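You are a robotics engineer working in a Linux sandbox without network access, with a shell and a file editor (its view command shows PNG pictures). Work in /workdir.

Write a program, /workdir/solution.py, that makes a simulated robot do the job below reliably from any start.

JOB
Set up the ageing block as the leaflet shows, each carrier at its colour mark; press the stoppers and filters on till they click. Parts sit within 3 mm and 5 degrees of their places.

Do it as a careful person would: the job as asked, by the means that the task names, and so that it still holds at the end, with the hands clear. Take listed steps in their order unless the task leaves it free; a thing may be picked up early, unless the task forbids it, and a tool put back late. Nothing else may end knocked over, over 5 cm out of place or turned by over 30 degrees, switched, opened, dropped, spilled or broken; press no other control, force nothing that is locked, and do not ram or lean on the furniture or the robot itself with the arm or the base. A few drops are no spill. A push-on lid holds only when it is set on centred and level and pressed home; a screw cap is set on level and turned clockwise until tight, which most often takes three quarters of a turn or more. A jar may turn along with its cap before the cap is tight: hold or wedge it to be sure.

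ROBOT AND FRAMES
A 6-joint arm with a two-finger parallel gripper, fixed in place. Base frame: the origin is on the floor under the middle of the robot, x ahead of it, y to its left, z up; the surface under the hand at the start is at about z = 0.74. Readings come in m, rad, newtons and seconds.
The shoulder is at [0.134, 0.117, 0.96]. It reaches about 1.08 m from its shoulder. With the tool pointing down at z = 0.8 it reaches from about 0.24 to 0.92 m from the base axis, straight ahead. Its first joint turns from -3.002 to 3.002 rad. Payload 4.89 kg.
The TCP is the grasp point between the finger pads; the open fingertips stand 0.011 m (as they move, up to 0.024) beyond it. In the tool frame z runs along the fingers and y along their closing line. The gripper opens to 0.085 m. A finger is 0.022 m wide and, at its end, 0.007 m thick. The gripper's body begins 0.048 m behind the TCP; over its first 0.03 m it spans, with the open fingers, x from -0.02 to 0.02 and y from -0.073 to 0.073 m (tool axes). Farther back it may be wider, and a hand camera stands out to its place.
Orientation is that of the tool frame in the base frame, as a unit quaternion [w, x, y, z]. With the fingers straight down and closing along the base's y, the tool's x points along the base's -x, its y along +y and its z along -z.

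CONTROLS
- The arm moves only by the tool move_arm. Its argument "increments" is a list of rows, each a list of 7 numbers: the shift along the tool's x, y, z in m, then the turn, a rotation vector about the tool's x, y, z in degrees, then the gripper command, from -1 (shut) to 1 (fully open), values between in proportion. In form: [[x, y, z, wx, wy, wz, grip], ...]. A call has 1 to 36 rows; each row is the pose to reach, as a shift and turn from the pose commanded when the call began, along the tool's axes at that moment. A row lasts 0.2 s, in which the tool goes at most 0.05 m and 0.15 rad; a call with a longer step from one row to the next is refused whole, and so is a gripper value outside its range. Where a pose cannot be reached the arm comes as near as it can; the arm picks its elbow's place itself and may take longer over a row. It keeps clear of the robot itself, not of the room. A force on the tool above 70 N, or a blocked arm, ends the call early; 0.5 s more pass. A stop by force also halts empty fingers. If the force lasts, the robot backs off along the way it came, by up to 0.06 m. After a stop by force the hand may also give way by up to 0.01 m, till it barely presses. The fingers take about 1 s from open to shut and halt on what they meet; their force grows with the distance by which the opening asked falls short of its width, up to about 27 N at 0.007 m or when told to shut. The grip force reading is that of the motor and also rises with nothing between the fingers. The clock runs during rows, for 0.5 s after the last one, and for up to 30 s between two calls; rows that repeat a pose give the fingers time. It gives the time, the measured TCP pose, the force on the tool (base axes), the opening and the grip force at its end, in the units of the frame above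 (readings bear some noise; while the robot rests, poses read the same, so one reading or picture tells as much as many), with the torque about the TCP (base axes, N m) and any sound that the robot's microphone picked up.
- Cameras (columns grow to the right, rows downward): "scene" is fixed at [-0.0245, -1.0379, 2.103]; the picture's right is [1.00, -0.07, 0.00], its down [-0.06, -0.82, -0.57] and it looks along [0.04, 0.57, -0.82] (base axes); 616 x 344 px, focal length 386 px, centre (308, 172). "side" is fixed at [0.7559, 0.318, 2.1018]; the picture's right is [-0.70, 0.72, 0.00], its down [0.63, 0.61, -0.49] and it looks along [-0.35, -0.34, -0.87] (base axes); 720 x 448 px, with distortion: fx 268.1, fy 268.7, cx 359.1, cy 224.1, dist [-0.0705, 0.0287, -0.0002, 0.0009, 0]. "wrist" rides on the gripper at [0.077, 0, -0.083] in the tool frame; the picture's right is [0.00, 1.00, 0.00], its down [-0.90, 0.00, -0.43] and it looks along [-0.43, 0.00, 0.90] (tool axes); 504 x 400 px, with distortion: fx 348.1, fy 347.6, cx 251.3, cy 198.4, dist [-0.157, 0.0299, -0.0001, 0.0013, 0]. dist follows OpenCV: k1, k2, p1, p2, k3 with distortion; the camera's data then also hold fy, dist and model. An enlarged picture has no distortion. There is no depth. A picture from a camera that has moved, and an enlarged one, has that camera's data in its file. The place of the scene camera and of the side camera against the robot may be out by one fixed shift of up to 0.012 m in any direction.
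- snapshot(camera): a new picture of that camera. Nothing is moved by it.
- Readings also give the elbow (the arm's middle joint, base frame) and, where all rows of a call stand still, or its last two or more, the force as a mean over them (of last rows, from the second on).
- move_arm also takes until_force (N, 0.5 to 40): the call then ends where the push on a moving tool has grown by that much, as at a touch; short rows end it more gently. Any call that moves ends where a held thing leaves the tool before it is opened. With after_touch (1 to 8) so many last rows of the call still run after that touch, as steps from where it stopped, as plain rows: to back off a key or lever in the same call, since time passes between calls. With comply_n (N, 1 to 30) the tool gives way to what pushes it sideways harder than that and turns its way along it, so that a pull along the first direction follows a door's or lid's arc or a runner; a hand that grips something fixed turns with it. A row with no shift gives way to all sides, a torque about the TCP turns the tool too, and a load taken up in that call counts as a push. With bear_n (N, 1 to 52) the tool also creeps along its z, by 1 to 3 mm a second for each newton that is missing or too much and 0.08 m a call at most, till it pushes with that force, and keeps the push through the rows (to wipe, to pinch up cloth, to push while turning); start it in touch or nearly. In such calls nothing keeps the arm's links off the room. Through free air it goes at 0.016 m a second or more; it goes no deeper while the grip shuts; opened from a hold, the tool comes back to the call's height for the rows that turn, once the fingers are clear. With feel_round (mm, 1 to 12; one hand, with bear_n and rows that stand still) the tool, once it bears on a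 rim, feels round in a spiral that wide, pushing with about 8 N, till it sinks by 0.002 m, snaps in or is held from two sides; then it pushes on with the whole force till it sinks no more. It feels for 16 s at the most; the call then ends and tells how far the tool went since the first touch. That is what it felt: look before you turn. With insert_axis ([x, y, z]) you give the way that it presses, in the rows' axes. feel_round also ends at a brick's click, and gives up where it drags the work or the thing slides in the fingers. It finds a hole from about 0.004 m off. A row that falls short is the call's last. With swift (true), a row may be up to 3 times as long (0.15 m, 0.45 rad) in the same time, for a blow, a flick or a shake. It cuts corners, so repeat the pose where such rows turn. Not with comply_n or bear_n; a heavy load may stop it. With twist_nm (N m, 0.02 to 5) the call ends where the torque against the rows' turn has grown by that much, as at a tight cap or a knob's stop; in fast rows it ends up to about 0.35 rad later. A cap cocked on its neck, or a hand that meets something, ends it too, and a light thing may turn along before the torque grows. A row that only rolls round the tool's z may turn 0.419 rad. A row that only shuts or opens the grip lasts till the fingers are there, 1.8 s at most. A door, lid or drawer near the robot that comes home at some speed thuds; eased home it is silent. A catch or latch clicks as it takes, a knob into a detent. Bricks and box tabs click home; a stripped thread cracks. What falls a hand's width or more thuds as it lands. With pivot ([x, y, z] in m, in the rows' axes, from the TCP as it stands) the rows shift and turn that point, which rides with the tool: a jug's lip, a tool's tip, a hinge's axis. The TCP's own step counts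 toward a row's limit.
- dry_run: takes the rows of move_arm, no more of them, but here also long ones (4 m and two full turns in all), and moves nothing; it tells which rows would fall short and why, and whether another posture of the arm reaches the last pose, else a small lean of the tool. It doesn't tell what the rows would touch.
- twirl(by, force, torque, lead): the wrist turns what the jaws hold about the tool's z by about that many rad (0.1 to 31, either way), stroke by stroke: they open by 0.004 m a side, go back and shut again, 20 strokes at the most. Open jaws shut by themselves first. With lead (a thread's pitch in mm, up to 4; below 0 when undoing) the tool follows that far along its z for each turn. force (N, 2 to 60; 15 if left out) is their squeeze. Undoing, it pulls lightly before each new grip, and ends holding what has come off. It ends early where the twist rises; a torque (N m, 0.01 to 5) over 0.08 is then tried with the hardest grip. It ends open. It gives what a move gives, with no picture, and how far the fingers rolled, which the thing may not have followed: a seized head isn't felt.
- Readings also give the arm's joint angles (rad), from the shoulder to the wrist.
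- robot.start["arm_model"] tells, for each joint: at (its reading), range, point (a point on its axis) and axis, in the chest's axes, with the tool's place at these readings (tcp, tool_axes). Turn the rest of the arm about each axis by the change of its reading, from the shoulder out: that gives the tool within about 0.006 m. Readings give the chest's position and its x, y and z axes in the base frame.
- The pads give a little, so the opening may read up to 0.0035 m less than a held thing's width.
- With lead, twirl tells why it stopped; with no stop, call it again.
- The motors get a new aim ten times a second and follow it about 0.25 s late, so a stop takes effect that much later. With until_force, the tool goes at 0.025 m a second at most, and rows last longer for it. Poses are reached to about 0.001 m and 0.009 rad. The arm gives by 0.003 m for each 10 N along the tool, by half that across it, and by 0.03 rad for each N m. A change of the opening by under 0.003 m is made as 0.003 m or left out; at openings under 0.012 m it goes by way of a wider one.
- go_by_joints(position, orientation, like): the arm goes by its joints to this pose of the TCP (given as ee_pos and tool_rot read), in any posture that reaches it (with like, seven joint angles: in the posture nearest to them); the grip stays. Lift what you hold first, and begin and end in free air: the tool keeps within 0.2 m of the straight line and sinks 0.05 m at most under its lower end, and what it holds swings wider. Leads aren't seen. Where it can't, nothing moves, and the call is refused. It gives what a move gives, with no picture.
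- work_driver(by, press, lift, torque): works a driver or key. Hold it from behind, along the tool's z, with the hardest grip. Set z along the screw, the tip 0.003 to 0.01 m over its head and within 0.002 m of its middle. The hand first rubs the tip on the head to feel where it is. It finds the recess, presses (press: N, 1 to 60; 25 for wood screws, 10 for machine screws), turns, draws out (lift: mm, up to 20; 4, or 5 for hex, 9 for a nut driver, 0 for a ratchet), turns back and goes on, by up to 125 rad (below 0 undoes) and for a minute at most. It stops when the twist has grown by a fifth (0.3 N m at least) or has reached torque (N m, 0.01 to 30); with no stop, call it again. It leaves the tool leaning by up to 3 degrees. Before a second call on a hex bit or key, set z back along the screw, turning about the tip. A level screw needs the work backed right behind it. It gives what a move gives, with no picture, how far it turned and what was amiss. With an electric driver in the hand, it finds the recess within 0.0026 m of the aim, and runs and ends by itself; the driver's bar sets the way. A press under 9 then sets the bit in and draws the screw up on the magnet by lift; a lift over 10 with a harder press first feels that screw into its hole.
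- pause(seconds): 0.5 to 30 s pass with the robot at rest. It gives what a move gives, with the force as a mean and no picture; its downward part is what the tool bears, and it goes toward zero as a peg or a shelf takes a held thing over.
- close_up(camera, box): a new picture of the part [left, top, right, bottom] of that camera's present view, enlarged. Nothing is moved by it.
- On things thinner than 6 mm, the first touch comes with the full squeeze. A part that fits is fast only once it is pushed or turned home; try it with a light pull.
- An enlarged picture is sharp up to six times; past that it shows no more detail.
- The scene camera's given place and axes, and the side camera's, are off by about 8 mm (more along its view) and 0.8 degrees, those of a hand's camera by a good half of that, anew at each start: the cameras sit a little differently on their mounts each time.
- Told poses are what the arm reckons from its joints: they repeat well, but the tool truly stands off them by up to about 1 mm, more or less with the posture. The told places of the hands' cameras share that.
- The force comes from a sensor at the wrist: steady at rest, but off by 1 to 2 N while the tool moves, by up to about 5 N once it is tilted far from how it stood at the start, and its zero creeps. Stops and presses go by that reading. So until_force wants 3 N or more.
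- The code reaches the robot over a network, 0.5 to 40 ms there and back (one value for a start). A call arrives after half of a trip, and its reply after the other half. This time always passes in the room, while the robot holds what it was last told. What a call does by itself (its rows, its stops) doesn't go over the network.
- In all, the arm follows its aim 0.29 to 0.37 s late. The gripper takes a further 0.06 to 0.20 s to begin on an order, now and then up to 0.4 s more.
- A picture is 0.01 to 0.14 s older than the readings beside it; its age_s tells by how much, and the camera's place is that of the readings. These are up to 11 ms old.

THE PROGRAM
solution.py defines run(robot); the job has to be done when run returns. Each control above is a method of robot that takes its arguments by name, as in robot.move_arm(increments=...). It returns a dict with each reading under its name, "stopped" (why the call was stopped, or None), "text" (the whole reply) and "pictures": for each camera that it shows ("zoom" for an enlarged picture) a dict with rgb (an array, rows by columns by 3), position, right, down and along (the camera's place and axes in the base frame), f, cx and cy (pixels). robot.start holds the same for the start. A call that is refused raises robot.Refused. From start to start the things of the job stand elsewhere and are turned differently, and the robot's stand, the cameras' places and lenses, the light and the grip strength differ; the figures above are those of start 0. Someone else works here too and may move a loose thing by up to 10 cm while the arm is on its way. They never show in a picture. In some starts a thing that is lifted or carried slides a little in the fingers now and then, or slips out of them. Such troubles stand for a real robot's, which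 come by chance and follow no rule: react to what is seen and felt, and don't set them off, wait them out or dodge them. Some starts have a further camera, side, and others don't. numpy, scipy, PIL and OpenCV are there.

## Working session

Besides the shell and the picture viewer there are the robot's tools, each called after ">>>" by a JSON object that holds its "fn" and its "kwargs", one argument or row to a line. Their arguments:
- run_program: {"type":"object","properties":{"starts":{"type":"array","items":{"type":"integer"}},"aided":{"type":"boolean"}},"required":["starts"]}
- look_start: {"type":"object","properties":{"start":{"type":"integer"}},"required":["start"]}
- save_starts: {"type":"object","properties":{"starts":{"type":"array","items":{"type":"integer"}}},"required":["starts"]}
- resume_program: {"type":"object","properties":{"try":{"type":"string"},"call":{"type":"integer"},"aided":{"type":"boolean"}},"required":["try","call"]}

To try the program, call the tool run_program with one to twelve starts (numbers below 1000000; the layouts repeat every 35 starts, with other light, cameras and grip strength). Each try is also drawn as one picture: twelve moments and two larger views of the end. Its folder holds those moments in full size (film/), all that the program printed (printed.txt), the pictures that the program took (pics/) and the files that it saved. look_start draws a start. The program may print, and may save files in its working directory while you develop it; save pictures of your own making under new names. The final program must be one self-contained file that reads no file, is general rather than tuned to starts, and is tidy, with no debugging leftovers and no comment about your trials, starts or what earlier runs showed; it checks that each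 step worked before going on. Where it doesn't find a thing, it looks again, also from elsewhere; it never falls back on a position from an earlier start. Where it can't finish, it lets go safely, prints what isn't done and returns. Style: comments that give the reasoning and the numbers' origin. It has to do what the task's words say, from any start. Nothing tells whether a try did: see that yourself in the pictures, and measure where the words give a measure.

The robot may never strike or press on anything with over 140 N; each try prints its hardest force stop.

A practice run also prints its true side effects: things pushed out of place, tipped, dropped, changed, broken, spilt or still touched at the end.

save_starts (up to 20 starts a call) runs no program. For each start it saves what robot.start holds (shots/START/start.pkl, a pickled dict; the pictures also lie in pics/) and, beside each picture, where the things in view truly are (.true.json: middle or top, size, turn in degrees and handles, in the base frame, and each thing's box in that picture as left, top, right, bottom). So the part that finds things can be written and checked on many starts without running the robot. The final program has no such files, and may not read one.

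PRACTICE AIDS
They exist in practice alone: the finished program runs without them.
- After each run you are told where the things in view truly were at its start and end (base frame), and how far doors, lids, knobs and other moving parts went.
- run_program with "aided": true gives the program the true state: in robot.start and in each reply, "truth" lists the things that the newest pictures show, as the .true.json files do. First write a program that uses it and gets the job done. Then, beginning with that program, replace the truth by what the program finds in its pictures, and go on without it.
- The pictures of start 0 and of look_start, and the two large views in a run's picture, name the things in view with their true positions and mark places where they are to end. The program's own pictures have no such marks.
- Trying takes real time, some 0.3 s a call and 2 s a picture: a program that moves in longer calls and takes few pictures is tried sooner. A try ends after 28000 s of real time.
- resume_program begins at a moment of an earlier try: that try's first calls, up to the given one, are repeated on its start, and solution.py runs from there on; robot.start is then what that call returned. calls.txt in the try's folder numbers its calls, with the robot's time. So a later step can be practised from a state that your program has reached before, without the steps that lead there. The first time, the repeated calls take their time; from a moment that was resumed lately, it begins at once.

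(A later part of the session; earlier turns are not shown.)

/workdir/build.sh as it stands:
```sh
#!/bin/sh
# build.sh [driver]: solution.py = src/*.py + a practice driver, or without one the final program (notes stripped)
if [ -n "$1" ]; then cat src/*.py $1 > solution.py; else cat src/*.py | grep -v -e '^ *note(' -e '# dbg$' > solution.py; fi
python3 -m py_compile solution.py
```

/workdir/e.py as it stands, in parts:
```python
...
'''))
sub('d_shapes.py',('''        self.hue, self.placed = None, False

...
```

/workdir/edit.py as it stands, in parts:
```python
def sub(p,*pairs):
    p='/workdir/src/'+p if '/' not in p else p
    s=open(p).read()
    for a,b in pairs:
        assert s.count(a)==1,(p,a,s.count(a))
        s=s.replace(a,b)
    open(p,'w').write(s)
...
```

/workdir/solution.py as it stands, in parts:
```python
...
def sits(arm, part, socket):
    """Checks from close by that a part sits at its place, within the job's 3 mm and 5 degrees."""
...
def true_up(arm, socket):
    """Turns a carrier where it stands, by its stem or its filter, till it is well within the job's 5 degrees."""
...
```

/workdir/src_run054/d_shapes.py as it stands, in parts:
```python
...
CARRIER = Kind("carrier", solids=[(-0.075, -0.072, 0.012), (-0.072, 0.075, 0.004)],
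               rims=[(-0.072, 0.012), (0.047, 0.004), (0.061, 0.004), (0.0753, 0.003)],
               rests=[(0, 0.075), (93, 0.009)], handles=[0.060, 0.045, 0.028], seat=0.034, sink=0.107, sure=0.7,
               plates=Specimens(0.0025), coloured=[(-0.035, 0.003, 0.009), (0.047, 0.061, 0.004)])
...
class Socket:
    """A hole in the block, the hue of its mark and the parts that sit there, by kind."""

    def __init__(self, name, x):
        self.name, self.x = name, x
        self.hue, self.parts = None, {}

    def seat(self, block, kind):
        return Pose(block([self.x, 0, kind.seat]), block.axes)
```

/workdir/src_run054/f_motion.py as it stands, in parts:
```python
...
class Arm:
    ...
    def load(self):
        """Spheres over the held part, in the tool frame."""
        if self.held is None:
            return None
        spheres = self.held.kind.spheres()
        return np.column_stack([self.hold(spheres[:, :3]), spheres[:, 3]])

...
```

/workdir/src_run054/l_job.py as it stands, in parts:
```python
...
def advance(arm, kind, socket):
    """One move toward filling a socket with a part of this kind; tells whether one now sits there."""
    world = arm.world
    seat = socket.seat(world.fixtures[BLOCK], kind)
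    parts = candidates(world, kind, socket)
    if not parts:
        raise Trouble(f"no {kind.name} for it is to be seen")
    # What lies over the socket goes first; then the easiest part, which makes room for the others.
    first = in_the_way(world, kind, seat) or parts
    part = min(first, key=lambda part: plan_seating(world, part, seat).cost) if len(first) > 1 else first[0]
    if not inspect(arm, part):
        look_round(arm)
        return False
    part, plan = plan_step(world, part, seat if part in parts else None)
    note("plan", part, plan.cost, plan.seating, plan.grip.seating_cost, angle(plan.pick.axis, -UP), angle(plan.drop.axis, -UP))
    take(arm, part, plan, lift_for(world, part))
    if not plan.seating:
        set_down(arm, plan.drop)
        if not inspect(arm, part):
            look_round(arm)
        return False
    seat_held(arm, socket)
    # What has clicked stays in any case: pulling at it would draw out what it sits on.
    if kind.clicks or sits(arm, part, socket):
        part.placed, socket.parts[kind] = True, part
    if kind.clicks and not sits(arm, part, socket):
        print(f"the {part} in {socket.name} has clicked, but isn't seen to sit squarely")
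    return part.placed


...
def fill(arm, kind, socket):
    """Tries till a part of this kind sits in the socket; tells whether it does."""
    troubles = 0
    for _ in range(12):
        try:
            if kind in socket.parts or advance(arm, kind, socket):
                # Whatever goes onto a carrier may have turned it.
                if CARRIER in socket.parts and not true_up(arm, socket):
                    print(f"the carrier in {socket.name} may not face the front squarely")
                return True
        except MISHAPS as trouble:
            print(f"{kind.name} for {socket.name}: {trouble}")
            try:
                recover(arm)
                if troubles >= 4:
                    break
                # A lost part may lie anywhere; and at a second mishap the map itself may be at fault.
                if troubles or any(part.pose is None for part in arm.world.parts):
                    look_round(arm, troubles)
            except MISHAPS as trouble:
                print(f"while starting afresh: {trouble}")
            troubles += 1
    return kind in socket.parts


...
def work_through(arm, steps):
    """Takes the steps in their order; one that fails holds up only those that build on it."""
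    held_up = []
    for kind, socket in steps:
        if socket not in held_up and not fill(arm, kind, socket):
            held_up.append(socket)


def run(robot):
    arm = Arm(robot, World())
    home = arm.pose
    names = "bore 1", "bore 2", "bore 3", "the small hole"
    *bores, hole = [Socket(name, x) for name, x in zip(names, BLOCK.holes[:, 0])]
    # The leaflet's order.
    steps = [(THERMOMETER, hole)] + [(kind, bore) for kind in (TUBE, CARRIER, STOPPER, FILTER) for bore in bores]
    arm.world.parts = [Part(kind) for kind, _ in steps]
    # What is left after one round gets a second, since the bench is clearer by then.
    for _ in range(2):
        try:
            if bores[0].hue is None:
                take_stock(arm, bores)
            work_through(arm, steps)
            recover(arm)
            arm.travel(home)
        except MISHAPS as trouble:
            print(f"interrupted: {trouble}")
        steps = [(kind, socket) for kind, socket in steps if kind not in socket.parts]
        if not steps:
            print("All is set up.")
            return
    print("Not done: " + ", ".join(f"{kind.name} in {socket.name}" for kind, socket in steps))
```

View /workdir/runs/054_start5276/film.png

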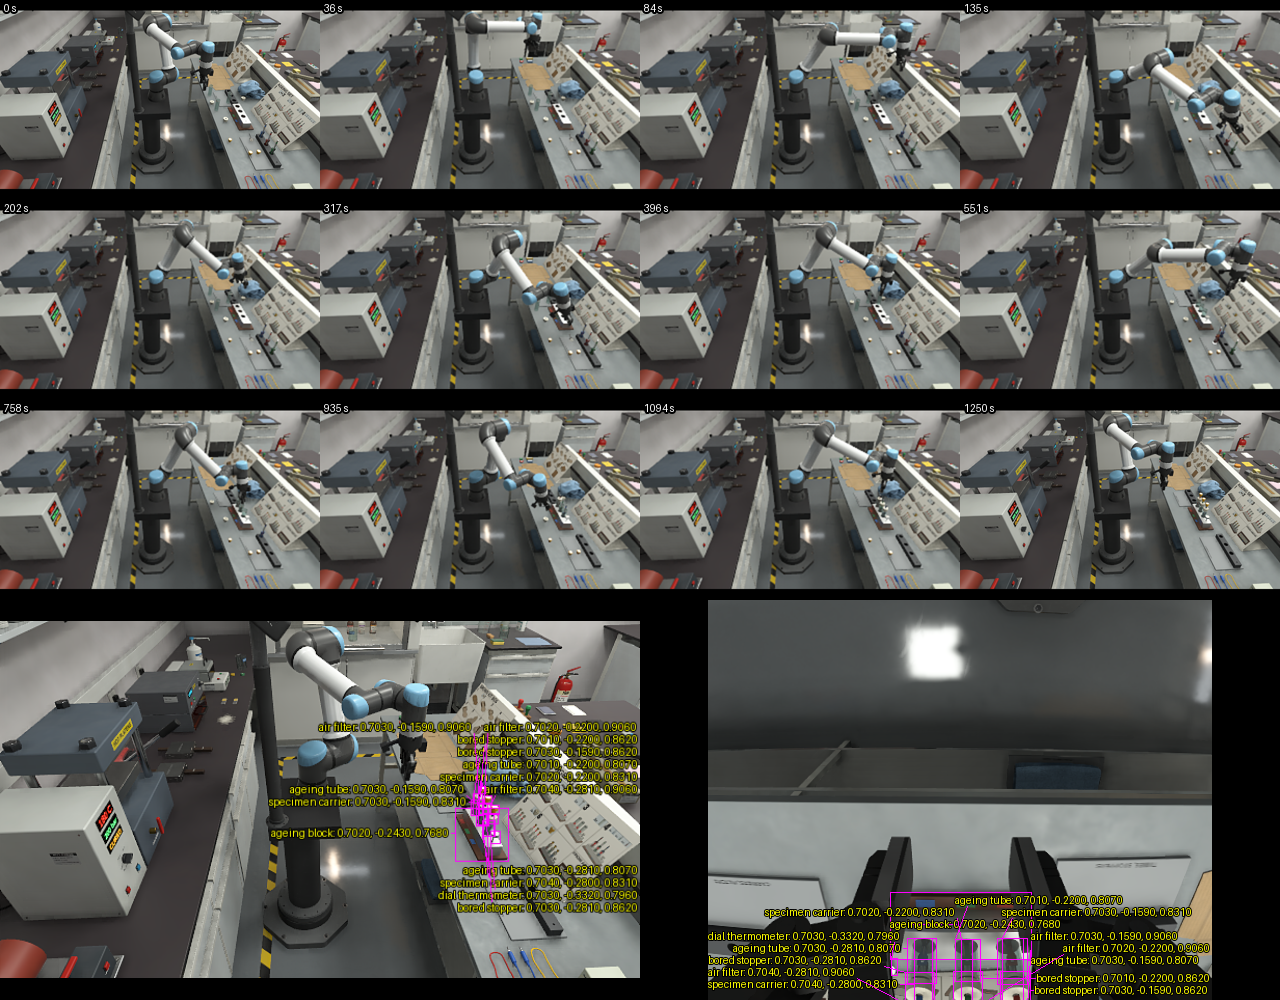

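```bash
cd /workdir && ./build.sh && wc -l solution.py && awk 'length>120{print FILENAME": "FNR": "length}' solution.py; grep -n -i -e 'note(' -e dbg -e 'open(' -e pickle -e truth -e 'start [0-9]' -e 'run [0-9]' -e 'trial' -e 'TODO' solution.py; grep -n 'print(' solution.py
python3 - <<'E'
import ast,re
src=open('/workdir/solution.py').read(); t=ast.parse(src)
names=[]
for n in ast.walk(t):
    if isinstance(n,(ast.FunctionDef,ast.ClassDef)): names.append(n.name)
for n in t.body:
    if isinstance(n,ast.Assign):
        for x in ast.walk(n.targets[0]):
            if isinstance(x,ast.Name): names.append(x.id)
    if isinstance(n,(ast.Import,ast.ImportFrom)): names+= [(a.asname or a.name) for a in n.names]
for n in sorted(set(names)):
    if len(re.findall(r'\b'+re.escape(n)+r'\b',src))<2 and not n.startswith('__'): print('unused',n)
# unused locals / args
for f in ast.walk(t):
    if isinstance(f,ast.FunctionDef):
        st={x.id for x in ast.walk(f) if isinstance(x,ast.Name) and isinstance(x.ctx,ast.Store)}|{a.arg for a in f.args.args}
        ld={x.id for x in ast.walk(f) if isinstance(x,ast.Name) and isinstance(x.ctx,ast.Load)}
        u=[s for s in st-ld if s not in('_','self')]
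        if u: print(f.name,u)
attrs={x.attr for x in ast.walk(t) if isinstance(x,ast.Attribute) and isinstance(x.ctx,ast.Store)}-{x.attr for x in ast.walk(t) if isinstance(x,ast.Attribute) and isinstance(x.ctx,ast.Load)}
print('attrs never read',attrs)
print('blank runs', len(re.findall(r'\n\n\n\n',src)))
for m in re.finditer(r'(\n+)# -{20}',src): print(len(m.group(1)),end=' ')
E
python3 -m pyflakes solution.py 2>&1 | head -3
```

```text
2348 solution.py
2253:        print(f"the {part} in {socket.name} has clicked, but isn't seen to sit squarely")
2285:                    print(f"the carrier in {socket.name} may not face the front squarely")
2288:            print(f"{kind.name} for {socket.name}: {trouble}")
2297:                print(f"while starting afresh: {trouble}")
2343:            print(f"interrupted: {trouble}")
2346:            print("All is set up.")
2348:    print("Not done: " + ", ".join(f"{kind.name} in {socket.name}" for kind, socket in steps))
attrs never read set()
blank runs 1
3 3 3 3 2 2 3 3 4 3 3 3 3 3 3 
python3.13: No module named pyflakes
```

```bash
cd /workdir && python3 - <<'E'
from edit import *
sub('d_shapes.py',('''    """A hole in the block, the hue of its mark and the parts that sit there, by kind."""
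''','''    """A hole in the block, the hue of its mark, the parts in it by kind, and the kinds seen to sit right."""
'''),('''        self.hue, self.parts = None, {}
''','''        self.hue, self.parts, self.checked = None, {}, set()
'''))
sub('l_job.py',('''    if kind.clicks or sits(arm, part, socket):
        part.placed, socket.parts[kind] = True, part
    if kind.clicks and not sits(arm, part, socket):
        print(f"the {part} in {socket.name} has clicked, but isn't seen to sit squarely")
    return part.placed
''','''    if kind.clicks:
        part.placed, socket.parts[kind] = True, part
    if sits(arm, part, socket):
        part.placed, socket.parts[kind] = True, part
        socket.checked.add(kind)
    return part.placed
'''),('''                if CARRIER in socket.parts and not true_up(arm, socket):
                    print(f"the carrier in {socket.name} may not face the front squarely")
                return True
''','''                socket.checked.discard(CARRIER)
                if CARRIER in socket.parts and true_up(arm, socket):
                    socket.checked.add(CARRIER)
                return True
'''),('''    """Takes the steps in their order; one that fails holds up only those that build on it."""
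    held_up = []
    for kind, socket in steps:
        if socket not in held_up and not fill(arm, kind, socket):
            held_up.append(socket)
''','''    """Takes the open steps in their order; one that fails holds up only those that build on it."""
    held_up = []
    for kind, socket in steps:
        if kind not in socket.parts and socket not in held_up and not fill(arm, kind, socket):
            held_up.append(socket)


def report(steps):
    left = [f"{kind.name} in {socket.name}" + (" (it is in, but not seen to sit right)" if kind in socket.parts else "")
            for kind, socket in steps if kind not in socket.checked]
    print("Not done: " + ", ".join(left) if left else "All is set up.")
'''),('''        steps = [(kind, socket) for kind, socket in steps if kind not in socket.parts]
        if not steps:
            print("All is set up.")
            return
    print("Not done: " + ", ".join(f"{kind.name} in {socket.name}" for kind, socket in steps))
''','''        if all(kind in socket.parts for kind, socket in steps):
            break
    report(steps)
'''))
import glob,re
fs=sorted(glob.glob('src/*.py'))
for k,f in enumerate(fs):
    s=open(f).read().strip('\n')+'\n'
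    s=re.sub(r'\n+(# -{20})',r'\n\n\n\1',s)
    open(f,'w').write(('\n\n' if k else '')+s)
E
./build.sh && wc -l solution.py && awk 'length>120{print FILENAME": "FNR": "length}' solution.py; grep -n -i -e 'note(' -e dbg solution.py; python3 - <<'E'
import re
src=open('/workdir/solution.py').read()
print([len(m.group(1)) for m in re.finditer(r'(\n+)# -{20}',src)], len(re.findall(r'\n\n\n\n',src)))
E
tail -110 solution.py; cp solution.py final_055.py; md5sum solution.py
```

```text
2355 solution.py
[3, 3, 3, 3, 3, 3, 3, 3, 3, 3, 3, 3, 3, 3, 3] 0
        if not inspect(arm, part):
            look_round(arm)
        return False
    seat_held(arm, socket)
    # What has clicked stays in any case: pulling at it would draw out what it sits on.
    if kind.clicks:
        part.placed, socket.parts[kind] = True, part
    if sits(arm, part, socket):
        part.placed, socket.parts[kind] = True, part
        socket.checked.add(kind)
    return part.placed


def hand_up(arm):
    arm.line(Pose(*forward(arm.raised(arm.pose, CRUISE))[:2]), until_force=15)


def recover(arm):
    """After a step went wrong: sets down what is still held and brings the hand up."""
    for _ in range(2):
        try:
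            if holding(arm):
                put_aside(arm)
        except MISHAPS:
            hand_up(arm)
    if holding(arm):
        # With no way to a free place, it is lowered where it is till it touches.
        lower(arm, arm.pose.shifted((BENCH - arm.pose.at[2]) * UP), 0)
        release(arm)
    arm.held = None
    hand_up(arm)


def fill(arm, kind, socket):
    """Tries till a part of this kind sits in the socket; tells whether it does."""
    troubles = 0
    for _ in range(12):
        try:
            if kind in socket.parts or advance(arm, kind, socket):
                # Whatever goes onto a carrier may have turned it.
                socket.checked.discard(CARRIER)
                if CARRIER in socket.parts and true_up(arm, socket):
                    socket.checked.add(CARRIER)
                return True
        except MISHAPS as trouble:
            print(f"{kind.name} for {socket.name}: {trouble}")
            try:
                recover(arm)
                if troubles >= 4:
                    break
                # A lost part may lie anywhere; and at a second mishap the map itself may be at fault.
                if troubles or any(part.pose is None for part in arm.world.parts):
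                    look_round(arm, troubles)
            except MISHAPS as trouble:
                print(f"while starting afresh: {trouble}")
            troubles += 1
    return kind in socket.parts


def take_stock(arm, bores):
    """Finds the block, calibrates the camera on it, finds the parts and reads the marks."""
    world = arm.world
    world.move_block(find_block(arm))
    # Till the camera is calibrated, a first survey only serves to keep the arm off tall things.
    world.cloud = stereo_cloud(survey(arm, bearing(world.fixtures[BLOCK].at)))
    map_clutter(world)
    block, pictures = calibrate(arm, world.fixtures[BLOCK])
    world.move_block(block)
    pictures += look_round(arm)
    for bore in bores:
        # The marks are on the front of the block's base, in line with the bores.
        mark = grid(bore.x + span(-0.008, 0.008, 0.004), (-0.046, -0.043, -0.040), (-0.045,))
        bore.hue = hue(world, pictures, world.fixtures[BLOCK](mark))


def work_through(arm, steps):
    """Takes the open steps in their order; one that fails holds up only those that build on it."""
    held_up = []
    for kind, socket in steps:
        if kind not in socket.parts and socket not in held_up and not fill(arm, kind, socket):
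            held_up.append(socket)


def report(steps):
    left = [f"{kind.name} in {socket.name}" + (" (it is in, but not seen to sit right)" if kind in socket.parts else "")
            for kind, socket in steps if kind not in socket.checked]
    print("Not done: " + ", ".join(left) if left else "All is set up.")


def run(robot):
    arm = Arm(robot, World())
    home = arm.pose
    names = "bore 1", "bore 2", "bore 3", "the small hole"
    *bores, hole = [Socket(name, x) for name, x in zip(names, BLOCK.holes[:, 0])]
    # The leaflet's order.
    steps = [(THERMOMETER, hole)] + [(kind, bore) for kind in (TUBE, CARRIER, STOPPER, FILTER) for bore in bores]
    arm.world.parts = [Part(kind) for kind, _ in steps]
    # What is left after one round gets a second, since the bench is clearer by then.
    for _ in range(2):
        try:
            if bores[0].hue is None:
                take_stock(arm, bores)
            work_through(arm, steps)
            recover(arm)
            arm.travel(home)
        except MISHAPS as trouble:
            print(f"interrupted: {trouble}")
        if all(kind in socket.parts for kind, socket in steps):
            break
    report(steps)
7c9184cd5fbb5b93600f91e2944fb48d  solution.py
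```

>>> {"fn": "run_program", "kwargs": {
  "starts": [7000,7001,7002,7003,7004,7005,7006]
}}

```text
start 7000: the program ran to its end; ended at 1226 s after 600 calls; force stops 0; side effects: none; picture: runs/055_start7000/film.png
truly, at the start (base frame, m): ageing block middle [0.823, -0.208, 0.768], turned -93.0 degrees; ageing tube middle [0.871, 0.21, 0.756], turned 137.0 degrees; specimen carrier middle [0.8, -0.475, 0.823], turned -88.0 degrees; ageing tube middle [0.716, -0.216, 0.795], turned -30.0 degrees; specimen carrier middle [0.803, -0.545, 0.823], turned -88.0 degrees; ageing tube middle [0.654, -0.312, 0.795], turned -180.0 degrees; specimen carrier middle [0.798, -0.405, 0.823], turned -88.0 degrees; dial thermometer middle [0.798, -0.637, 0.753], turned -104.0 degrees; bored stopper middle [0.705, 0.049, 0.762], turned 76.0 degrees; air filter middle [0.745, -0.423, 0.76], turned -110.0 degrees; bored stopper middle [0.644, -0.153, 0.754], turned 85.0 degrees; air filter middle [0.597, -0.547, 0.752], turned 179.0 degrees; bored stopper middle [0.604, 0.107, 0.754], turned 146.0 degrees; air filter middle [0.682, -0.452, 0.76], turned -110.0 degrees
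truly, at the end (base frame, m): ageing block middle [0.823, -0.208, 0.768], turned -93.0 degrees; ageing tube middle [0.822, -0.246, 0.807], turned 85.0 degrees; specimen carrier middle [0.828, -0.126, 0.831], turned -92.0 degrees; ageing tube middle [0.828, -0.126, 0.807], turned -18.0 degrees; specimen carrier middle [0.824, -0.187, 0.831], turned -92.0 degrees; ageing tube middle [0.824, -0.186, 0.807], turned -160.0 degrees; specimen carrier middle [0.822, -0.247, 0.831], turned -92.0 degrees; dial thermometer middle [0.818, -0.297, 0.796], turned 64.0 degrees; bored stopper middle [0.822, -0.246, 0.862], turned 66.0 degrees; air filter middle [0.822, -0.247, 0.906], turned -97.0 degrees; bored stopper middle [0.828, -0.126, 0.862], turned 96.0 degrees; air filter middle [0.824, -0.187, 0.906], turned -147.0 degrees; bored stopper middle [0.824, -0.186, 0.862], turned 132.0 degrees; air filter middle [0.828, -0.126, 0.906], turned -82.0 degrees
truly, parts that move: brown kit box lid turns from 90 (shut) to 0 (open) degrees: -0 at the start, -0 to -0 on the way, -0 at the end; brown kit box right lid wing turns from 90 (shut) to 0 (open) degrees: 0 at the start, 0 to 0 on the way, 0 at the end; brown kit box lid flap turns from 90 (shut) to 0 (open) degrees: -0 at the start, -0 to -0 on the way, -0 at the end; brown kit box left lid wing turns from 90 (shut) to 0 (open) degrees: 0 at the start, 0 to 0 on the way, 0 at the end
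stopper for bore 1: the fingers didn't get hold of the stopper
All is set up.

start 7001: the program ran to its end; ended at 1134 s after 547 calls; force stops 0; side effects: none; picture: runs/055_start7001/film.png
truly, at the start (base frame, m): ageing block middle [0.816, -0.118, 0.768], turned -90.0 degrees; ageing tube middle [0.912, 0.044, 0.795], turned 18.0 degrees; specimen carrier middle [0.815, -0.367, 0.823], turned -90.0 degrees; ageing tube middle [0.699, 0.013, 0.795], turned -156.0 degrees; specimen carrier middle [0.815, -0.437, 0.823], turned -90.0 degrees; ageing tube middle [0.684, -0.178, 0.795], turned 92.0 degrees; specimen carrier middle [0.815, -0.297, 0.823], turned -90.0 degrees; dial thermometer middle [0.639, -0.301, 0.749], turned 171.0 degrees; bored stopper middle [0.654, 0.078, 0.754], turned -165.0 degrees; air filter middle [0.725, -0.513, 0.76], turned -137.0 degrees; bored stopper middle [0.642, 0.244, 0.754], turned 118.0 degrees; air filter middle [0.641, -0.447, 0.752], turned -65.0 degrees; bored stopper middle [0.69, -0.08, 0.754], turned 20.0 degrees; air filter middle [0.779, -0.523, 0.76], turned 68.0 degrees; blue plug middle [0.706, -0.601, 0.746], turned 1.0 degrees; carrier board middle [0.77, -0.397, 0.759], turned -90.0 degrees
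truly, at the end (base frame, m): ageing block middle [0.816, -0.118, 0.768], turned -90.0 degrees; ageing tube middle [0.816, -0.036, 0.807], turned 11.0 degrees; specimen carrier middle [0.815, -0.036, 0.831], turned -89.0 degrees; ageing tube middle [0.816, -0.156, 0.807], turned -177.0 degrees; specimen carrier middle [0.817, -0.095, 0.831], turned -90.0 degrees; ageing tube middle [0.816, -0.096, 0.807], turned 104.0 degrees; specimen carrier middle [0.816, -0.156, 0.831], turned -90.0 degrees; dial thermometer middle [0.817, -0.207, 0.796], turned -4.0 degrees; bored stopper middle [0.816, -0.036, 0.862], turned -172.0 degrees; air filter middle [0.815, -0.036, 0.906], turned -107.0 degrees; bored stopper middle [0.816, -0.096, 0.862], turned 90.0 degrees; air filter middle [0.817, -0.096, 0.906], turned -35.0 degrees; bored stopper middle [0.816, -0.156, 0.862], turned 20.0 degrees; air filter middle [0.816, -0.156, 0.906], turned 90.0 degrees; blue plug middle [0.706, -0.601, 0.746], turned 1.0 degrees; carrier board middle [0.77, -0.397, 0.759], turned -90.0 degrees
truly, parts that move: brown kit box right lid wing turns from 90 (shut) to 0 (open) degrees: 0 at the start, 0 to 0 on the way, 0 at the end; brown kit box lid turns from 90 (shut) to 0 (open) degrees: 0 at the start, 0 to 0 on the way, 0 at the end; brown kit box lid flap turns from 90 (shut) to 0 (open) degrees: 0 at the start, 0 to 0 on the way, 0 at the end
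All is set up.

start 7002: the program ran to its end; ended at 1229 s after 585 calls; force stops 0; side effects: none; picture: runs/055_start7002/film.png
truly, at the start (base frame, m): ageing block middle [0.854, -0.159, 0.768], turned 86.0 degrees; ageing tube middle [0.7, -0.067, 0.795], turned -99.0 degrees; specimen carrier middle [0.803, -0.41, 0.823], turned -90.0 degrees; ageing tube middle [0.7, -0.14, 0.795], turned -88.0 degrees; specimen carrier middle [0.803, -0.48, 0.823], turned -90.0 degrees; ageing tube middle [0.749, -0.228, 0.795], turned -24.0 degrees; specimen carrier middle [0.803, -0.34, 0.823], turned -90.0 degrees; dial thermometer middle [0.995, -0.453, 0.749], turned -86.0 degrees; bored stopper middle [0.632, 0.173, 0.754], turned 123.0 degrees; air filter middle [0.759, -0.477, 0.76], turned -57.0 degrees; bored stopper middle [0.64, 0.056, 0.754], turned -94.0 degrees; air filter middle [0.882, -0.338, 0.752], turned 54.0 degrees; bored stopper middle [0.684, -0.227, 0.754], turned -177.0 degrees; air filter middle [0.737, -0.335, 0.76], turned -146.0 degrees; tube board middle [0.77, 0.112, 0.759], turned -90.0 degrees
truly, at the end (base frame, m): ageing block middle [0.854, -0.159, 0.768], turned 86.0 degrees; ageing tube middle [0.857, -0.121, 0.807], turned -103.0 degrees; specimen carrier middle [0.849, -0.243, 0.831], turned 86.0 degrees; ageing tube middle [0.853, -0.181, 0.807], turned -85.0 degrees; specimen carrier middle [0.852, -0.181, 0.831], turned 86.0 degrees; ageing tube middle [0.848, -0.242, 0.807], turned -22.0 degrees; specimen carrier middle [0.857, -0.121, 0.831], turned 86.0 degrees; dial thermometer middle [0.861, -0.069, 0.796], turned -24.0 degrees; bored stopper middle [0.853, -0.181, 0.862], turned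 93.0 degrees; air filter middle [0.852, -0.181, 0.906], turned -38.0 degrees; bored stopper middle [0.848, -0.242, 0.862], turned -112.0 degrees; air filter middle [0.857, -0.121, 0.906], turned 75.0 degrees; bored stopper middle [0.857, -0.121, 0.862], turned -160.0 degrees; air filter middle [0.849, -0.243, 0.906], turned -134.0 degrees; tube board middle [0.77, 0.112, 0.759], turned -90.0 degrees
truly, parts that move: brown kit box right lid wing turns from 90 (shut) to 0 (open) degrees: 0 at the start, 0 to 0 on the way, 0 at the end; brown kit box lid turns from 90 (shut) to 0 (open) degrees: 0 at the start, 0 to 0 on the way, 0 at the end; brown kit box lid flap turns from 90 (shut) to 0 (open) degrees: 0 at the start, 0 to 0 on the way, 0 at the end
filter for bore 2: the filter is no longer where it was
All is set up.

start 7003: the program ran to its end; ended at 1198 s after 572 calls; force stops 0; side effects: none; picture: runs/055_start7003/film.png
truly, at the start (base frame, m): ageing block middle [0.738, -0.254, 0.768], turned -81.0 degrees; ageing tube middle [0.8, 0.043, 0.782], turned -94.0 degrees; specimen carrier middle [0.7, -0.533, 0.823], turned -87.0 degrees; ageing tube middle [0.548, 0.041, 0.795], turned -175.0 degrees; specimen carrier middle [0.704, -0.603, 0.823], turned -87.0 degrees; ageing tube middle [0.518, -0.062, 0.756], turned 90.0 degrees; specimen carrier middle [0.696, -0.464, 0.823], turned -87.0 degrees; dial thermometer middle [0.619, -0.521, 0.757], turned -77.0 degrees; bored stopper middle [0.643, 0.069, 0.762], turned 48.0 degrees; air filter middle [0.593, -0.692, 0.76], turned 174.0 degrees; bored stopper middle [0.602, -0.218, 0.754], turned 26.0 degrees; air filter middle [0.783, -0.693, 0.752], turned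 169.0 degrees; bored stopper middle [0.627, -0.002, 0.762], turned 105.0 degrees; air filter middle [0.791, -0.488, 0.752], turned -59.0 degrees; tube board middle [0.67, 0.012, 0.759], turned -90.0 degrees; brown kit box lid flap middle [0.69, 0.177, 0.741], turned to 0.0 degrees (shut 90.0, open 0.0)
truly, at the end (base frame, m): ageing block middle [0.738, -0.254, 0.768], turned -81.0 degrees; ageing tube middle [0.735, -0.233, 0.807], turned -140.0 degrees; specimen carrier middle [0.726, -0.172, 0.831], turned -81.0 degrees; ageing tube middle [0.727, -0.173, 0.807], turned 170.0 degrees; specimen carrier middle [0.735, -0.233, 0.831], turned -81.0 degrees; ageing tube middle [0.743, -0.291, 0.807], turned 30.0 degrees; specimen carrier middle [0.743, -0.29, 0.831], turned -82.0 degrees; dial thermometer middle [0.752, -0.342, 0.796], turned 53.0 degrees; bored stopper middle [0.727, -0.173, 0.862], turned 38.0 degrees; air filter middle [0.726, -0.172, 0.906], turned -147.0 degrees; bored stopper middle [0.743, -0.291, 0.862], turned 31.0 degrees; air filter middle [0.743, -0.29, 0.906], turned -174.0 degrees; bored stopper middle [0.735, -0.233, 0.862], turned 83.0 degrees; air filter middle [0.735, -0.233, 0.906], turned -43.0 degrees; tube board middle [0.67, 0.012, 0.759], turned -90.0 degrees; brown kit box lid flap middle [0.69, 0.177, 0.741], turned to 0.0 degrees (shut 90.0, open 0.0)
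truly, parts that move: brown kit box lid flap turns from 90 (shut) to 0 (open) degrees: 0 at the start, 0 to 0 on the way, 0 at the end; brown kit box left lid wing turns from 90 (shut) to 0 (open) degrees: 0 at the start, 0 to 0 on the way, 0 at the end; brown kit box lid turns from 90 (shut) to 0 (open) degrees: 0 at the start, 0 to 0 on the way, 0 at the end; brown kit box right lid wing turns from 90 (shut) to 0 (open) degrees: 0 at the start, 0 to 0 on the way, 0 at the end
All is set up.

start 7004: the program ran to its end; ended at 1071 s after 523 calls; force stops 0; side effects: none; picture: runs/055_start7004/film.png
truly, at the start (base frame, m): ageing block middle [0.757, 0.198, 0.768], turned -92.0 degrees; ageing tube middle [0.625, 0.223, 0.795], turned -34.0 degrees; specimen carrier middle [0.715, -0.067, 0.823], turned -90.0 degrees; ageing tube middle [0.594, 0.281, 0.795], turned 3.0 degrees; specimen carrier middle [0.715, -0.137, 0.823], turned -90.0 degrees; ageing tube middle [0.558, 0.343, 0.795], turned -124.0 degrees; specimen carrier middle [0.715, 0.003, 0.823], turned -90.0 degrees; dial thermometer middle [0.53, -0.064, 0.749], turned 15.0 degrees; bored stopper middle [0.792, 0.427, 0.754], turned -153.0 degrees; air filter middle [0.845, -0.212, 0.752], turned -160.0 degrees; bored stopper middle [0.664, 0.541, 0.762], turned 32.0 degrees; air filter middle [0.554, -0.17, 0.752], turned 173.0 degrees; bored stopper middle [0.628, 0.083, 0.754], turned -81.0 degrees; air filter middle [0.856, -0.111, 0.752], turned -49.0 degrees; carrier board middle [0.67, -0.097, 0.759], turned -90.0 degrees; blue plug middle [0.606, -0.301, 0.746], turned 1.0 degrees
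truly, at the end (base frame, m): ageing block middle [0.757, 0.198, 0.768], turned -92.0 degrees; ageing tube middle [0.757, 0.16, 0.807], turned -44.0 degrees; specimen carrier middle [0.762, 0.281, 0.831], turned -92.0 degrees; ageing tube middle [0.761, 0.28, 0.807], turned -1.0 degrees; specimen carrier middle [0.759, 0.22, 0.831], turned -91.0 degrees; ageing tube middle [0.759, 0.22, 0.807], turned -141.0 degrees; specimen carrier middle [0.758, 0.16, 0.831], turned -92.0 degrees; dial thermometer middle [0.755, 0.109, 0.796], turned 147.0 degrees; bored stopper middle [0.757, 0.16, 0.862], turned -179.0 degrees; air filter middle [0.761, 0.281, 0.906], turned -124.0 degrees; bored stopper middle [0.759, 0.22, 0.862], turned 12.0 degrees; air filter middle [0.758, 0.16, 0.906], turned -152.0 degrees; bored stopper middle [0.761, 0.28, 0.862], turned -56.0 degrees; air filter middle [0.759, 0.22, 0.906], turned -28.0 degrees; carrier board middle [0.67, -0.097, 0.759], turned -90.0 degrees; blue plug middle [0.606, -0.301, 0.746], turned 1.0 degrees
truly, parts that move: brown kit box right lid wing turns from 90 (shut) to 0 (open) degrees: 0 at the start, 0 to 0 on the way, 0 at the end; brown kit box lid flap turns from 90 (shut) to 0 (open) degrees: 0 at the start, 0 to 0 on the way, 0 at the end
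All is set up.

start 7005: the program ran to its end; ended at 1186 s after 565 calls; force stops 0; side effects: none; picture: runs/055_start7005/film.png
truly, at the start (base frame, m): ageing block middle [0.669, -0.058, 0.768], turned -91.0 degrees; ageing tube middle [0.715, 0.281, 0.803], turned 124.0 degrees; specimen carrier middle [0.739, -0.312, 0.823], turned -82.0 degrees; ageing tube middle [0.843, 0.155, 0.795], turned 80.0 degrees; specimen carrier middle [0.749, -0.382, 0.823], turned -82.0 degrees; ageing tube middle [0.806, 0.025, 0.795], turned 2.0 degrees; specimen carrier middle [0.729, -0.243, 0.823], turned -82.0 degrees; dial thermometer middle [0.902, -0.384, 0.749], turned 2.0 degrees; bored stopper middle [0.593, 0.14, 0.754], turned 151.0 degrees; air filter middle [0.833, -0.359, 0.752], turned -18.0 degrees; bored stopper middle [0.714, 0.207, 0.762], turned -172.0 degrees; air filter middle [0.577, -0.473, 0.752], turned -147.0 degrees; bored stopper middle [0.609, 0.251, 0.754], turned -163.0 degrees; air filter middle [0.85, -0.306, 0.752], turned -153.0 degrees; tube board middle [0.72, 0.212, 0.759], turned -90.0 degrees
truly, at the end (base frame, m): ageing block middle [0.669, -0.058, 0.768], turned -91.0 degrees; ageing tube middle [0.669, -0.096, 0.807], turned 76.0 degrees; specimen carrier middle [0.673, 0.023, 0.831], turned -91.0 degrees; ageing tube middle [0.67, -0.036, 0.807], turned 62.0 degrees; specimen carrier middle [0.67, -0.036, 0.831], turned -90.0 degrees; ageing tube middle [0.672, 0.024, 0.807], turned -1.0 degrees; specimen carrier middle [0.669, -0.096, 0.831], turned -91.0 degrees; dial thermometer middle [0.668, -0.148, 0.795], turned 3.0 degrees; bored stopper middle [0.672, 0.024, 0.862], turned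 157.0 degrees; air filter middle [0.67, -0.036, 0.906], turned 2.0 degrees; bored stopper middle [0.67, -0.036, 0.862], turned 142.0 degrees; air filter middle [0.669, -0.096, 0.906], turned 166.0 degrees; bored stopper middle [0.669, -0.096, 0.862], turned 171.0 degrees; air filter middle [0.673, 0.023, 0.906], turned -132.0 degrees; tube board middle [0.72, 0.212, 0.759], turned -90.0 degrees
truly, parts that move: brown kit box right lid wing turns from 90 (shut) to 0 (open) degrees: 0 at the start, 0 to 0 on the way, 0 at the end; brown kit box lid turns from 90 (shut) to 0 (open) degrees: 0 at the start, 0 to 0 on the way, 0 at the end; brown kit box lid flap turns from 90 (shut) to 0 (open) degrees: 0 at the start, 0 to 0 on the way, 0 at the end
All is set up.

start 7006: the program ran to its end; ended at 1062 s after 528 calls; force stops 0; side effects: none; picture: runs/055_start7006/film.png
truly, at the start (base frame, m): ageing block middle [0.791, 0.152, 0.768], turned -177.0 degrees; ageing tube middle [0.887, 0.418, 0.795], turned -33.0 degrees; specimen carrier middle [0.797, -0.057, 0.823], turned -99.0 degrees; ageing tube middle [0.774, 0.458, 0.803], turned -113.0 degrees; specimen carrier middle [0.786, -0.126, 0.823], turned -99.0 degrees; ageing tube middle [0.846, 0.304, 0.795], turned -126.0 degrees; specimen carrier middle [0.807, 0.013, 0.823], turned -99.0 degrees; dial thermometer middle [0.649, -0.211, 0.749], turned 34.0 degrees; bored stopper middle [0.665, 0.256, 0.754], turned 8.0 degrees; air filter middle [0.904, -0.062, 0.752], turned -72.0 degrees; bored stopper middle [0.658, 0.402, 0.754], turned 17.0 degrees; air filter middle [0.757, -0.016, 0.76], turned 167.0 degrees; bored stopper middle [0.701, 0.471, 0.762],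 turned 107.0 degrees; air filter middle [0.666, -0.059, 0.76], turned -9.0 degrees; tube board middle [0.77, 0.462, 0.759], turned -90.0 degrees
truly, at the end (base frame, m): ageing block middle [0.791, 0.152, 0.768], turned -177.0 degrees; ageing tube middle [0.753, 0.15, 0.807], turned -51.0 degrees; specimen carrier middle [0.874, 0.157, 0.831], turned -177.0 degrees; ageing tube middle [0.873, 0.157, 0.807], turned -134.0 degrees; specimen carrier middle [0.813, 0.153, 0.831], turned -177.0 degrees; ageing tube middle [0.813, 0.153, 0.807], turned -136.0 degrees; specimen carrier middle [0.753, 0.15, 0.831], turned -177.0 degrees; dial thermometer middle [0.7, 0.147, 0.796], turned -107.0 degrees; bored stopper middle [0.753, 0.15, 0.862], turned -5.0 degrees; air filter middle [0.873, 0.157, 0.906], turned -54.0 degrees; bored stopper middle [0.873, 0.157, 0.862], turned -3.0 degrees; air filter middle [0.813, 0.153, 0.906], turned -174.0 degrees; bored stopper middle [0.813, 0.153, 0.862], turned 71.0 degrees; air filter middle [0.753, 0.15, 0.906], turned 10.0 degrees; tube board middle [0.77, 0.462, 0.759], turned -90.0 degrees
truly, parts that move: brown kit box right lid wing turns from 90 (shut) to 0 (open) degrees: 0 at the start, 0 to 0 on the way, 0 at the end; brown kit box lid flap turns from 90 (shut) to 0 (open) degrees: 0 at the start, 0 to 0 on the way, 0 at the end
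All is set up.
```

```bash
cd /workdir && ls runs/055_start7005 runs/055_start7005/film | head -40; cat runs/055_start7005/printed.txt; ls shots | tr '\n' ' ' | cut -c1-600; echo; ls shots/5 shots/5/pics; python3 - <<'E'
import json,glob
f=sorted(glob.glob('/workdir/shots/5/**/*.true.json',recursive=True))[0]
d=json.load(open(f)); 
L=d if isinstance(d,list) else d.get('things',d)
for t in L:
    if 'block' in t['name']: print(t)
E
```

```text
runs/055_start7005:
calls.txt
film
film.png
pics
printed.txt
solution.py

runs/055_start7005/film:
00_0s.png
01_37s.png
02_70s.png
03_127s.png
04_197s.png
05_253s.png
06_386s.png
07_481s.png
08_662s.png
09_910s.png
10_1017s.png
11_1186s.png
All is set up.
0 1 10 11 12 13 14 15 16 17 18 19 2 20 21 22 23 24 25 26 27 28 29 3 30 31 32 33 34 4 4200 4207 4213 4225 4235 4242 4248 4260 4270 4277 4283 4295 4305 4312 4318 4330 4340 4347 4353 4365 4375 4382 4388 4400 4410 4417 4423 4435 4445 4452 4458 4470 4480 4487 4493 4505 4515 4522 4528 4540 4550 4557 4563 4575 4585 4592 4598 4610 4620 4627 4633 4645 4655 4662 4668 4680 4690 4697 4703 4715 4725 4732 4738 4750 4760 4767 4773 4785 4795 4802 4808 4820 4830 4837 4843 4855 4865 4872 4878 4890 5 6 7 8 9 

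shots/5:
pics
start.pkl

shots/5/pics:
000_scene.json
000_scene.png
000_scene.true.json
000_side.json
000_side.png
000_side.true.json
000_wrist.json
000_wrist.png
000_wrist.true.json
{'name': 'ageing block', 'centre': [0.669, -0.058, 0.768], 'size': [0.26, 0.11, 0.057], 'yaw': -91.0, 'tilt': 0, 'foot_top_z': [0.74, 0.797], 'box': [128, 192, 180, 236]}
```

```bash
cd /workdir && cat > ends.txt <<'E'
5270 762 -171 -173 | 785 -168 845 -161 725 -175 | 845 -161 784 -168 725 -176 | 845 -161 725 -176 784 -168 | 674 -182
5272 843 -164 87 | 845 -125 839 -246 843 -186 | 839 -245 843 -186 846 -126 | 839 -245 846 -126 843 -186 | 849 -74
5273 665 -315 -128 | 679 -298 716 -251 640 -345 | 717 -251 679 -298 641 -345 | 679 -298 717 -251 641 -345 | 609 -386
5274 760 -203 -53 | 747 -186 782 -233 711 -138 | 711 -137 748 -186 782 -233 | 782 -233 711 -137 747 -186 | 814 -274
5276 702 -243 -90 | 703 -281 703 -159 701 -220 | 703 -159 702 -220 704 -280 | 704 -281 702 -220 703 -159 | 703 -332
5277 255 828 -51 | 279 799 203 891 241 846 | 204 891 241 846 278 799 | 204 891 241 846 278 798 | 311 758
5279 791 -161 -96 | 787 -199 793 -139 799 -79 | 799 -80 793 -139 787 -199 | 793 -139 787 -199 799 -80 | 783 -250
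5281 714 -114 -164 | 736 -108 678 -124 794 -92 | 794 -93 737 -109 678 -124 | 737 -109 678 -124 794 -93 | 629 -140
7000 823 -208 -93 | 822 -246 828 -126 824 -186 | 828 -126 824 -187 822 -247 | 822 -247 824 -187 828 -126 | 818 -297
7001 816 -118 -90 | 816 -36 816 -156 816 -96 | 815 -36 817 -95 816 -156 | 815 -36 817 -96 816 -156 | 817 -207
7002 854 -159 86 | 857 -121 853 -181 848 -242 | 849 -243 852 -181 857 -121 | 852 -181 857 -121 849 -243 | 861 -69
7003 738 -254 -81 | 735 -233 727 -173 743 -291 | 726 -172 735 -233 743 -290 | 726 -172 743 -290 735 -233 | 752 -342
7004 757 198 -92 | 757 160 761 280 759 220 | 762 281 759 220 758 160 | 761 281 758 160 759 220 | 755 109
7005 669 -58 -91 | 669 -96 670 -36 672 24 | 673 23 670 -36 669 -96 | 670 -36 669 -96 673 23 | 668 -148
7006 791 152 -177 | 753 150 873 157 813 153 | 874 157 813 153 753 150 | 873 157 813 153 753 150 | 700 147
E
cat > ends.py <<'E'
import numpy as np
np.set_printoptions(precision=1,suppress=True,linewidth=170)
X=np.array([-82,-22,38.]); A=[]
for l in open('ends.txt'):
    g=[np.array(p.split(),float) for p in l.split('|')]; s,bx,by,yaw=g[0]
    c,sn=np.cos(np.radians(yaw)),np.sin(np.radians(yaw))
    loc=lambda v:(v.reshape(-1,2)-(bx,by))@np.array([[c,-sn],[sn,c]])
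    o=[]
    for v in g[1:4]:
        p=loc(v); p=p[np.argsort(p[:,0])]; p[:,0]-=X; o.append(p)
    A.append(o); print(int(s),'tube',np.hypot(*o[0].T),'carrier',np.hypot(*o[1].T),'filter',np.hypot(*o[2].T),'thermo',loc(g[4])[0]-(90,0))
A=np.array(A)
for k,n in enumerate(('tube','carrier','filter')): print(n,'mean',A[:,k].mean(0).ravel(),'sd',A[:,k].std(0).ravel())
E
python3 ends.py
```

```text
5270 tube [1.6 1.2 1. ] carrier [1.6 0.4 0.8] filter [1.6 0.4 0.8] thermo [-1.3  0.2]
5272 tube [0.3 1.2 1.1] carrier [0.9 1.2 1. ] filter [0.9 1.2 1. ] thermo [ 0.2 -1.3]
5273 tube [0.8 0.6 1.6] carrier [1.6 0.6 0.6] filter [1.6 0.6 0.6] thermo [ 0.4 -0.4]
5274 tube [0.6 0.6 0.9] carrier [0.6 1.4 0.9] filter [0.6 0.6 0.9] thermo [-0.8  0.4]
5276 tube [2.2 1.4 1. ] carrier [2.2 1.  2.2] filter [2.2 1.  2. ] thermo [-1.  1.]
5277 tube [0.8 0.9 0.5] carrier [0.9 0.9 1.1] filter [0.9 0.9 1. ] thermo [-0.4 -0.5]
5279 tube [0.7 0.3 0.2] carrier [0.8 0.3 0.2] filter [0.8 0.3 0.2] thermo [-0.7  1.3]
5281 tube [1.3 0.9 0.7] carrier [2.  2.1 0.7] filter [2.  2.1 0.7] thermo [-1.1  1.6]
7000 tube [0.7 0.2 1. ] carrier [0.7 1.  1.4] filter [0.7 1.  1.4] thermo [-0.9 -0.3]
7001 tube [0. 0. 0.] carrier [1.  1.4 0. ] filter [1. 1. 0.] thermo [-1.  1.]
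7002 tube [1.2 0.5 0.4] carrier [2.3 0.5 0.4] filter [2.3 0.5 0.4] thermo [ 0.3 -0.7]
7003 tube [1.8 0.9 1.1] carrier [1.3 0.9 1.8] filter [1.3 0.9 1.8] thermo [-0.9  0.1]
7004 tube [1.1 1.2 1.3] carrier [2.4 1.2 2.3] filter [1.5 1.2 2.3] thermo [-1.   1.1]
7005 tube [1.6 0.6 0.7] carrier [2.8 0.6 0.7] filter [2.8 0.6 0.7] thermo [0.  0.6]
7006 tube [0.7 0.2 0.1] carrier [1.3 0.2 0.1] filter [0.7 0.2 0.1] thermo [1.1 0.2]
tube mean [-0.4  0.4 -0.2  0.  -0.1  0. ] sd [0.7 0.8 0.5 0.6 0.5 0.7]
carrier mean [-0.5  0.6 -0.1  0.3 -0.3  0.2] sd [1.  1.1 0.7 0.6 0.7 0.9]
filter mean [-0.4  0.5 -0.1  0.3 -0.1  0.1] sd [1.  1.  0.6 0.7 0.6 1. ]
```

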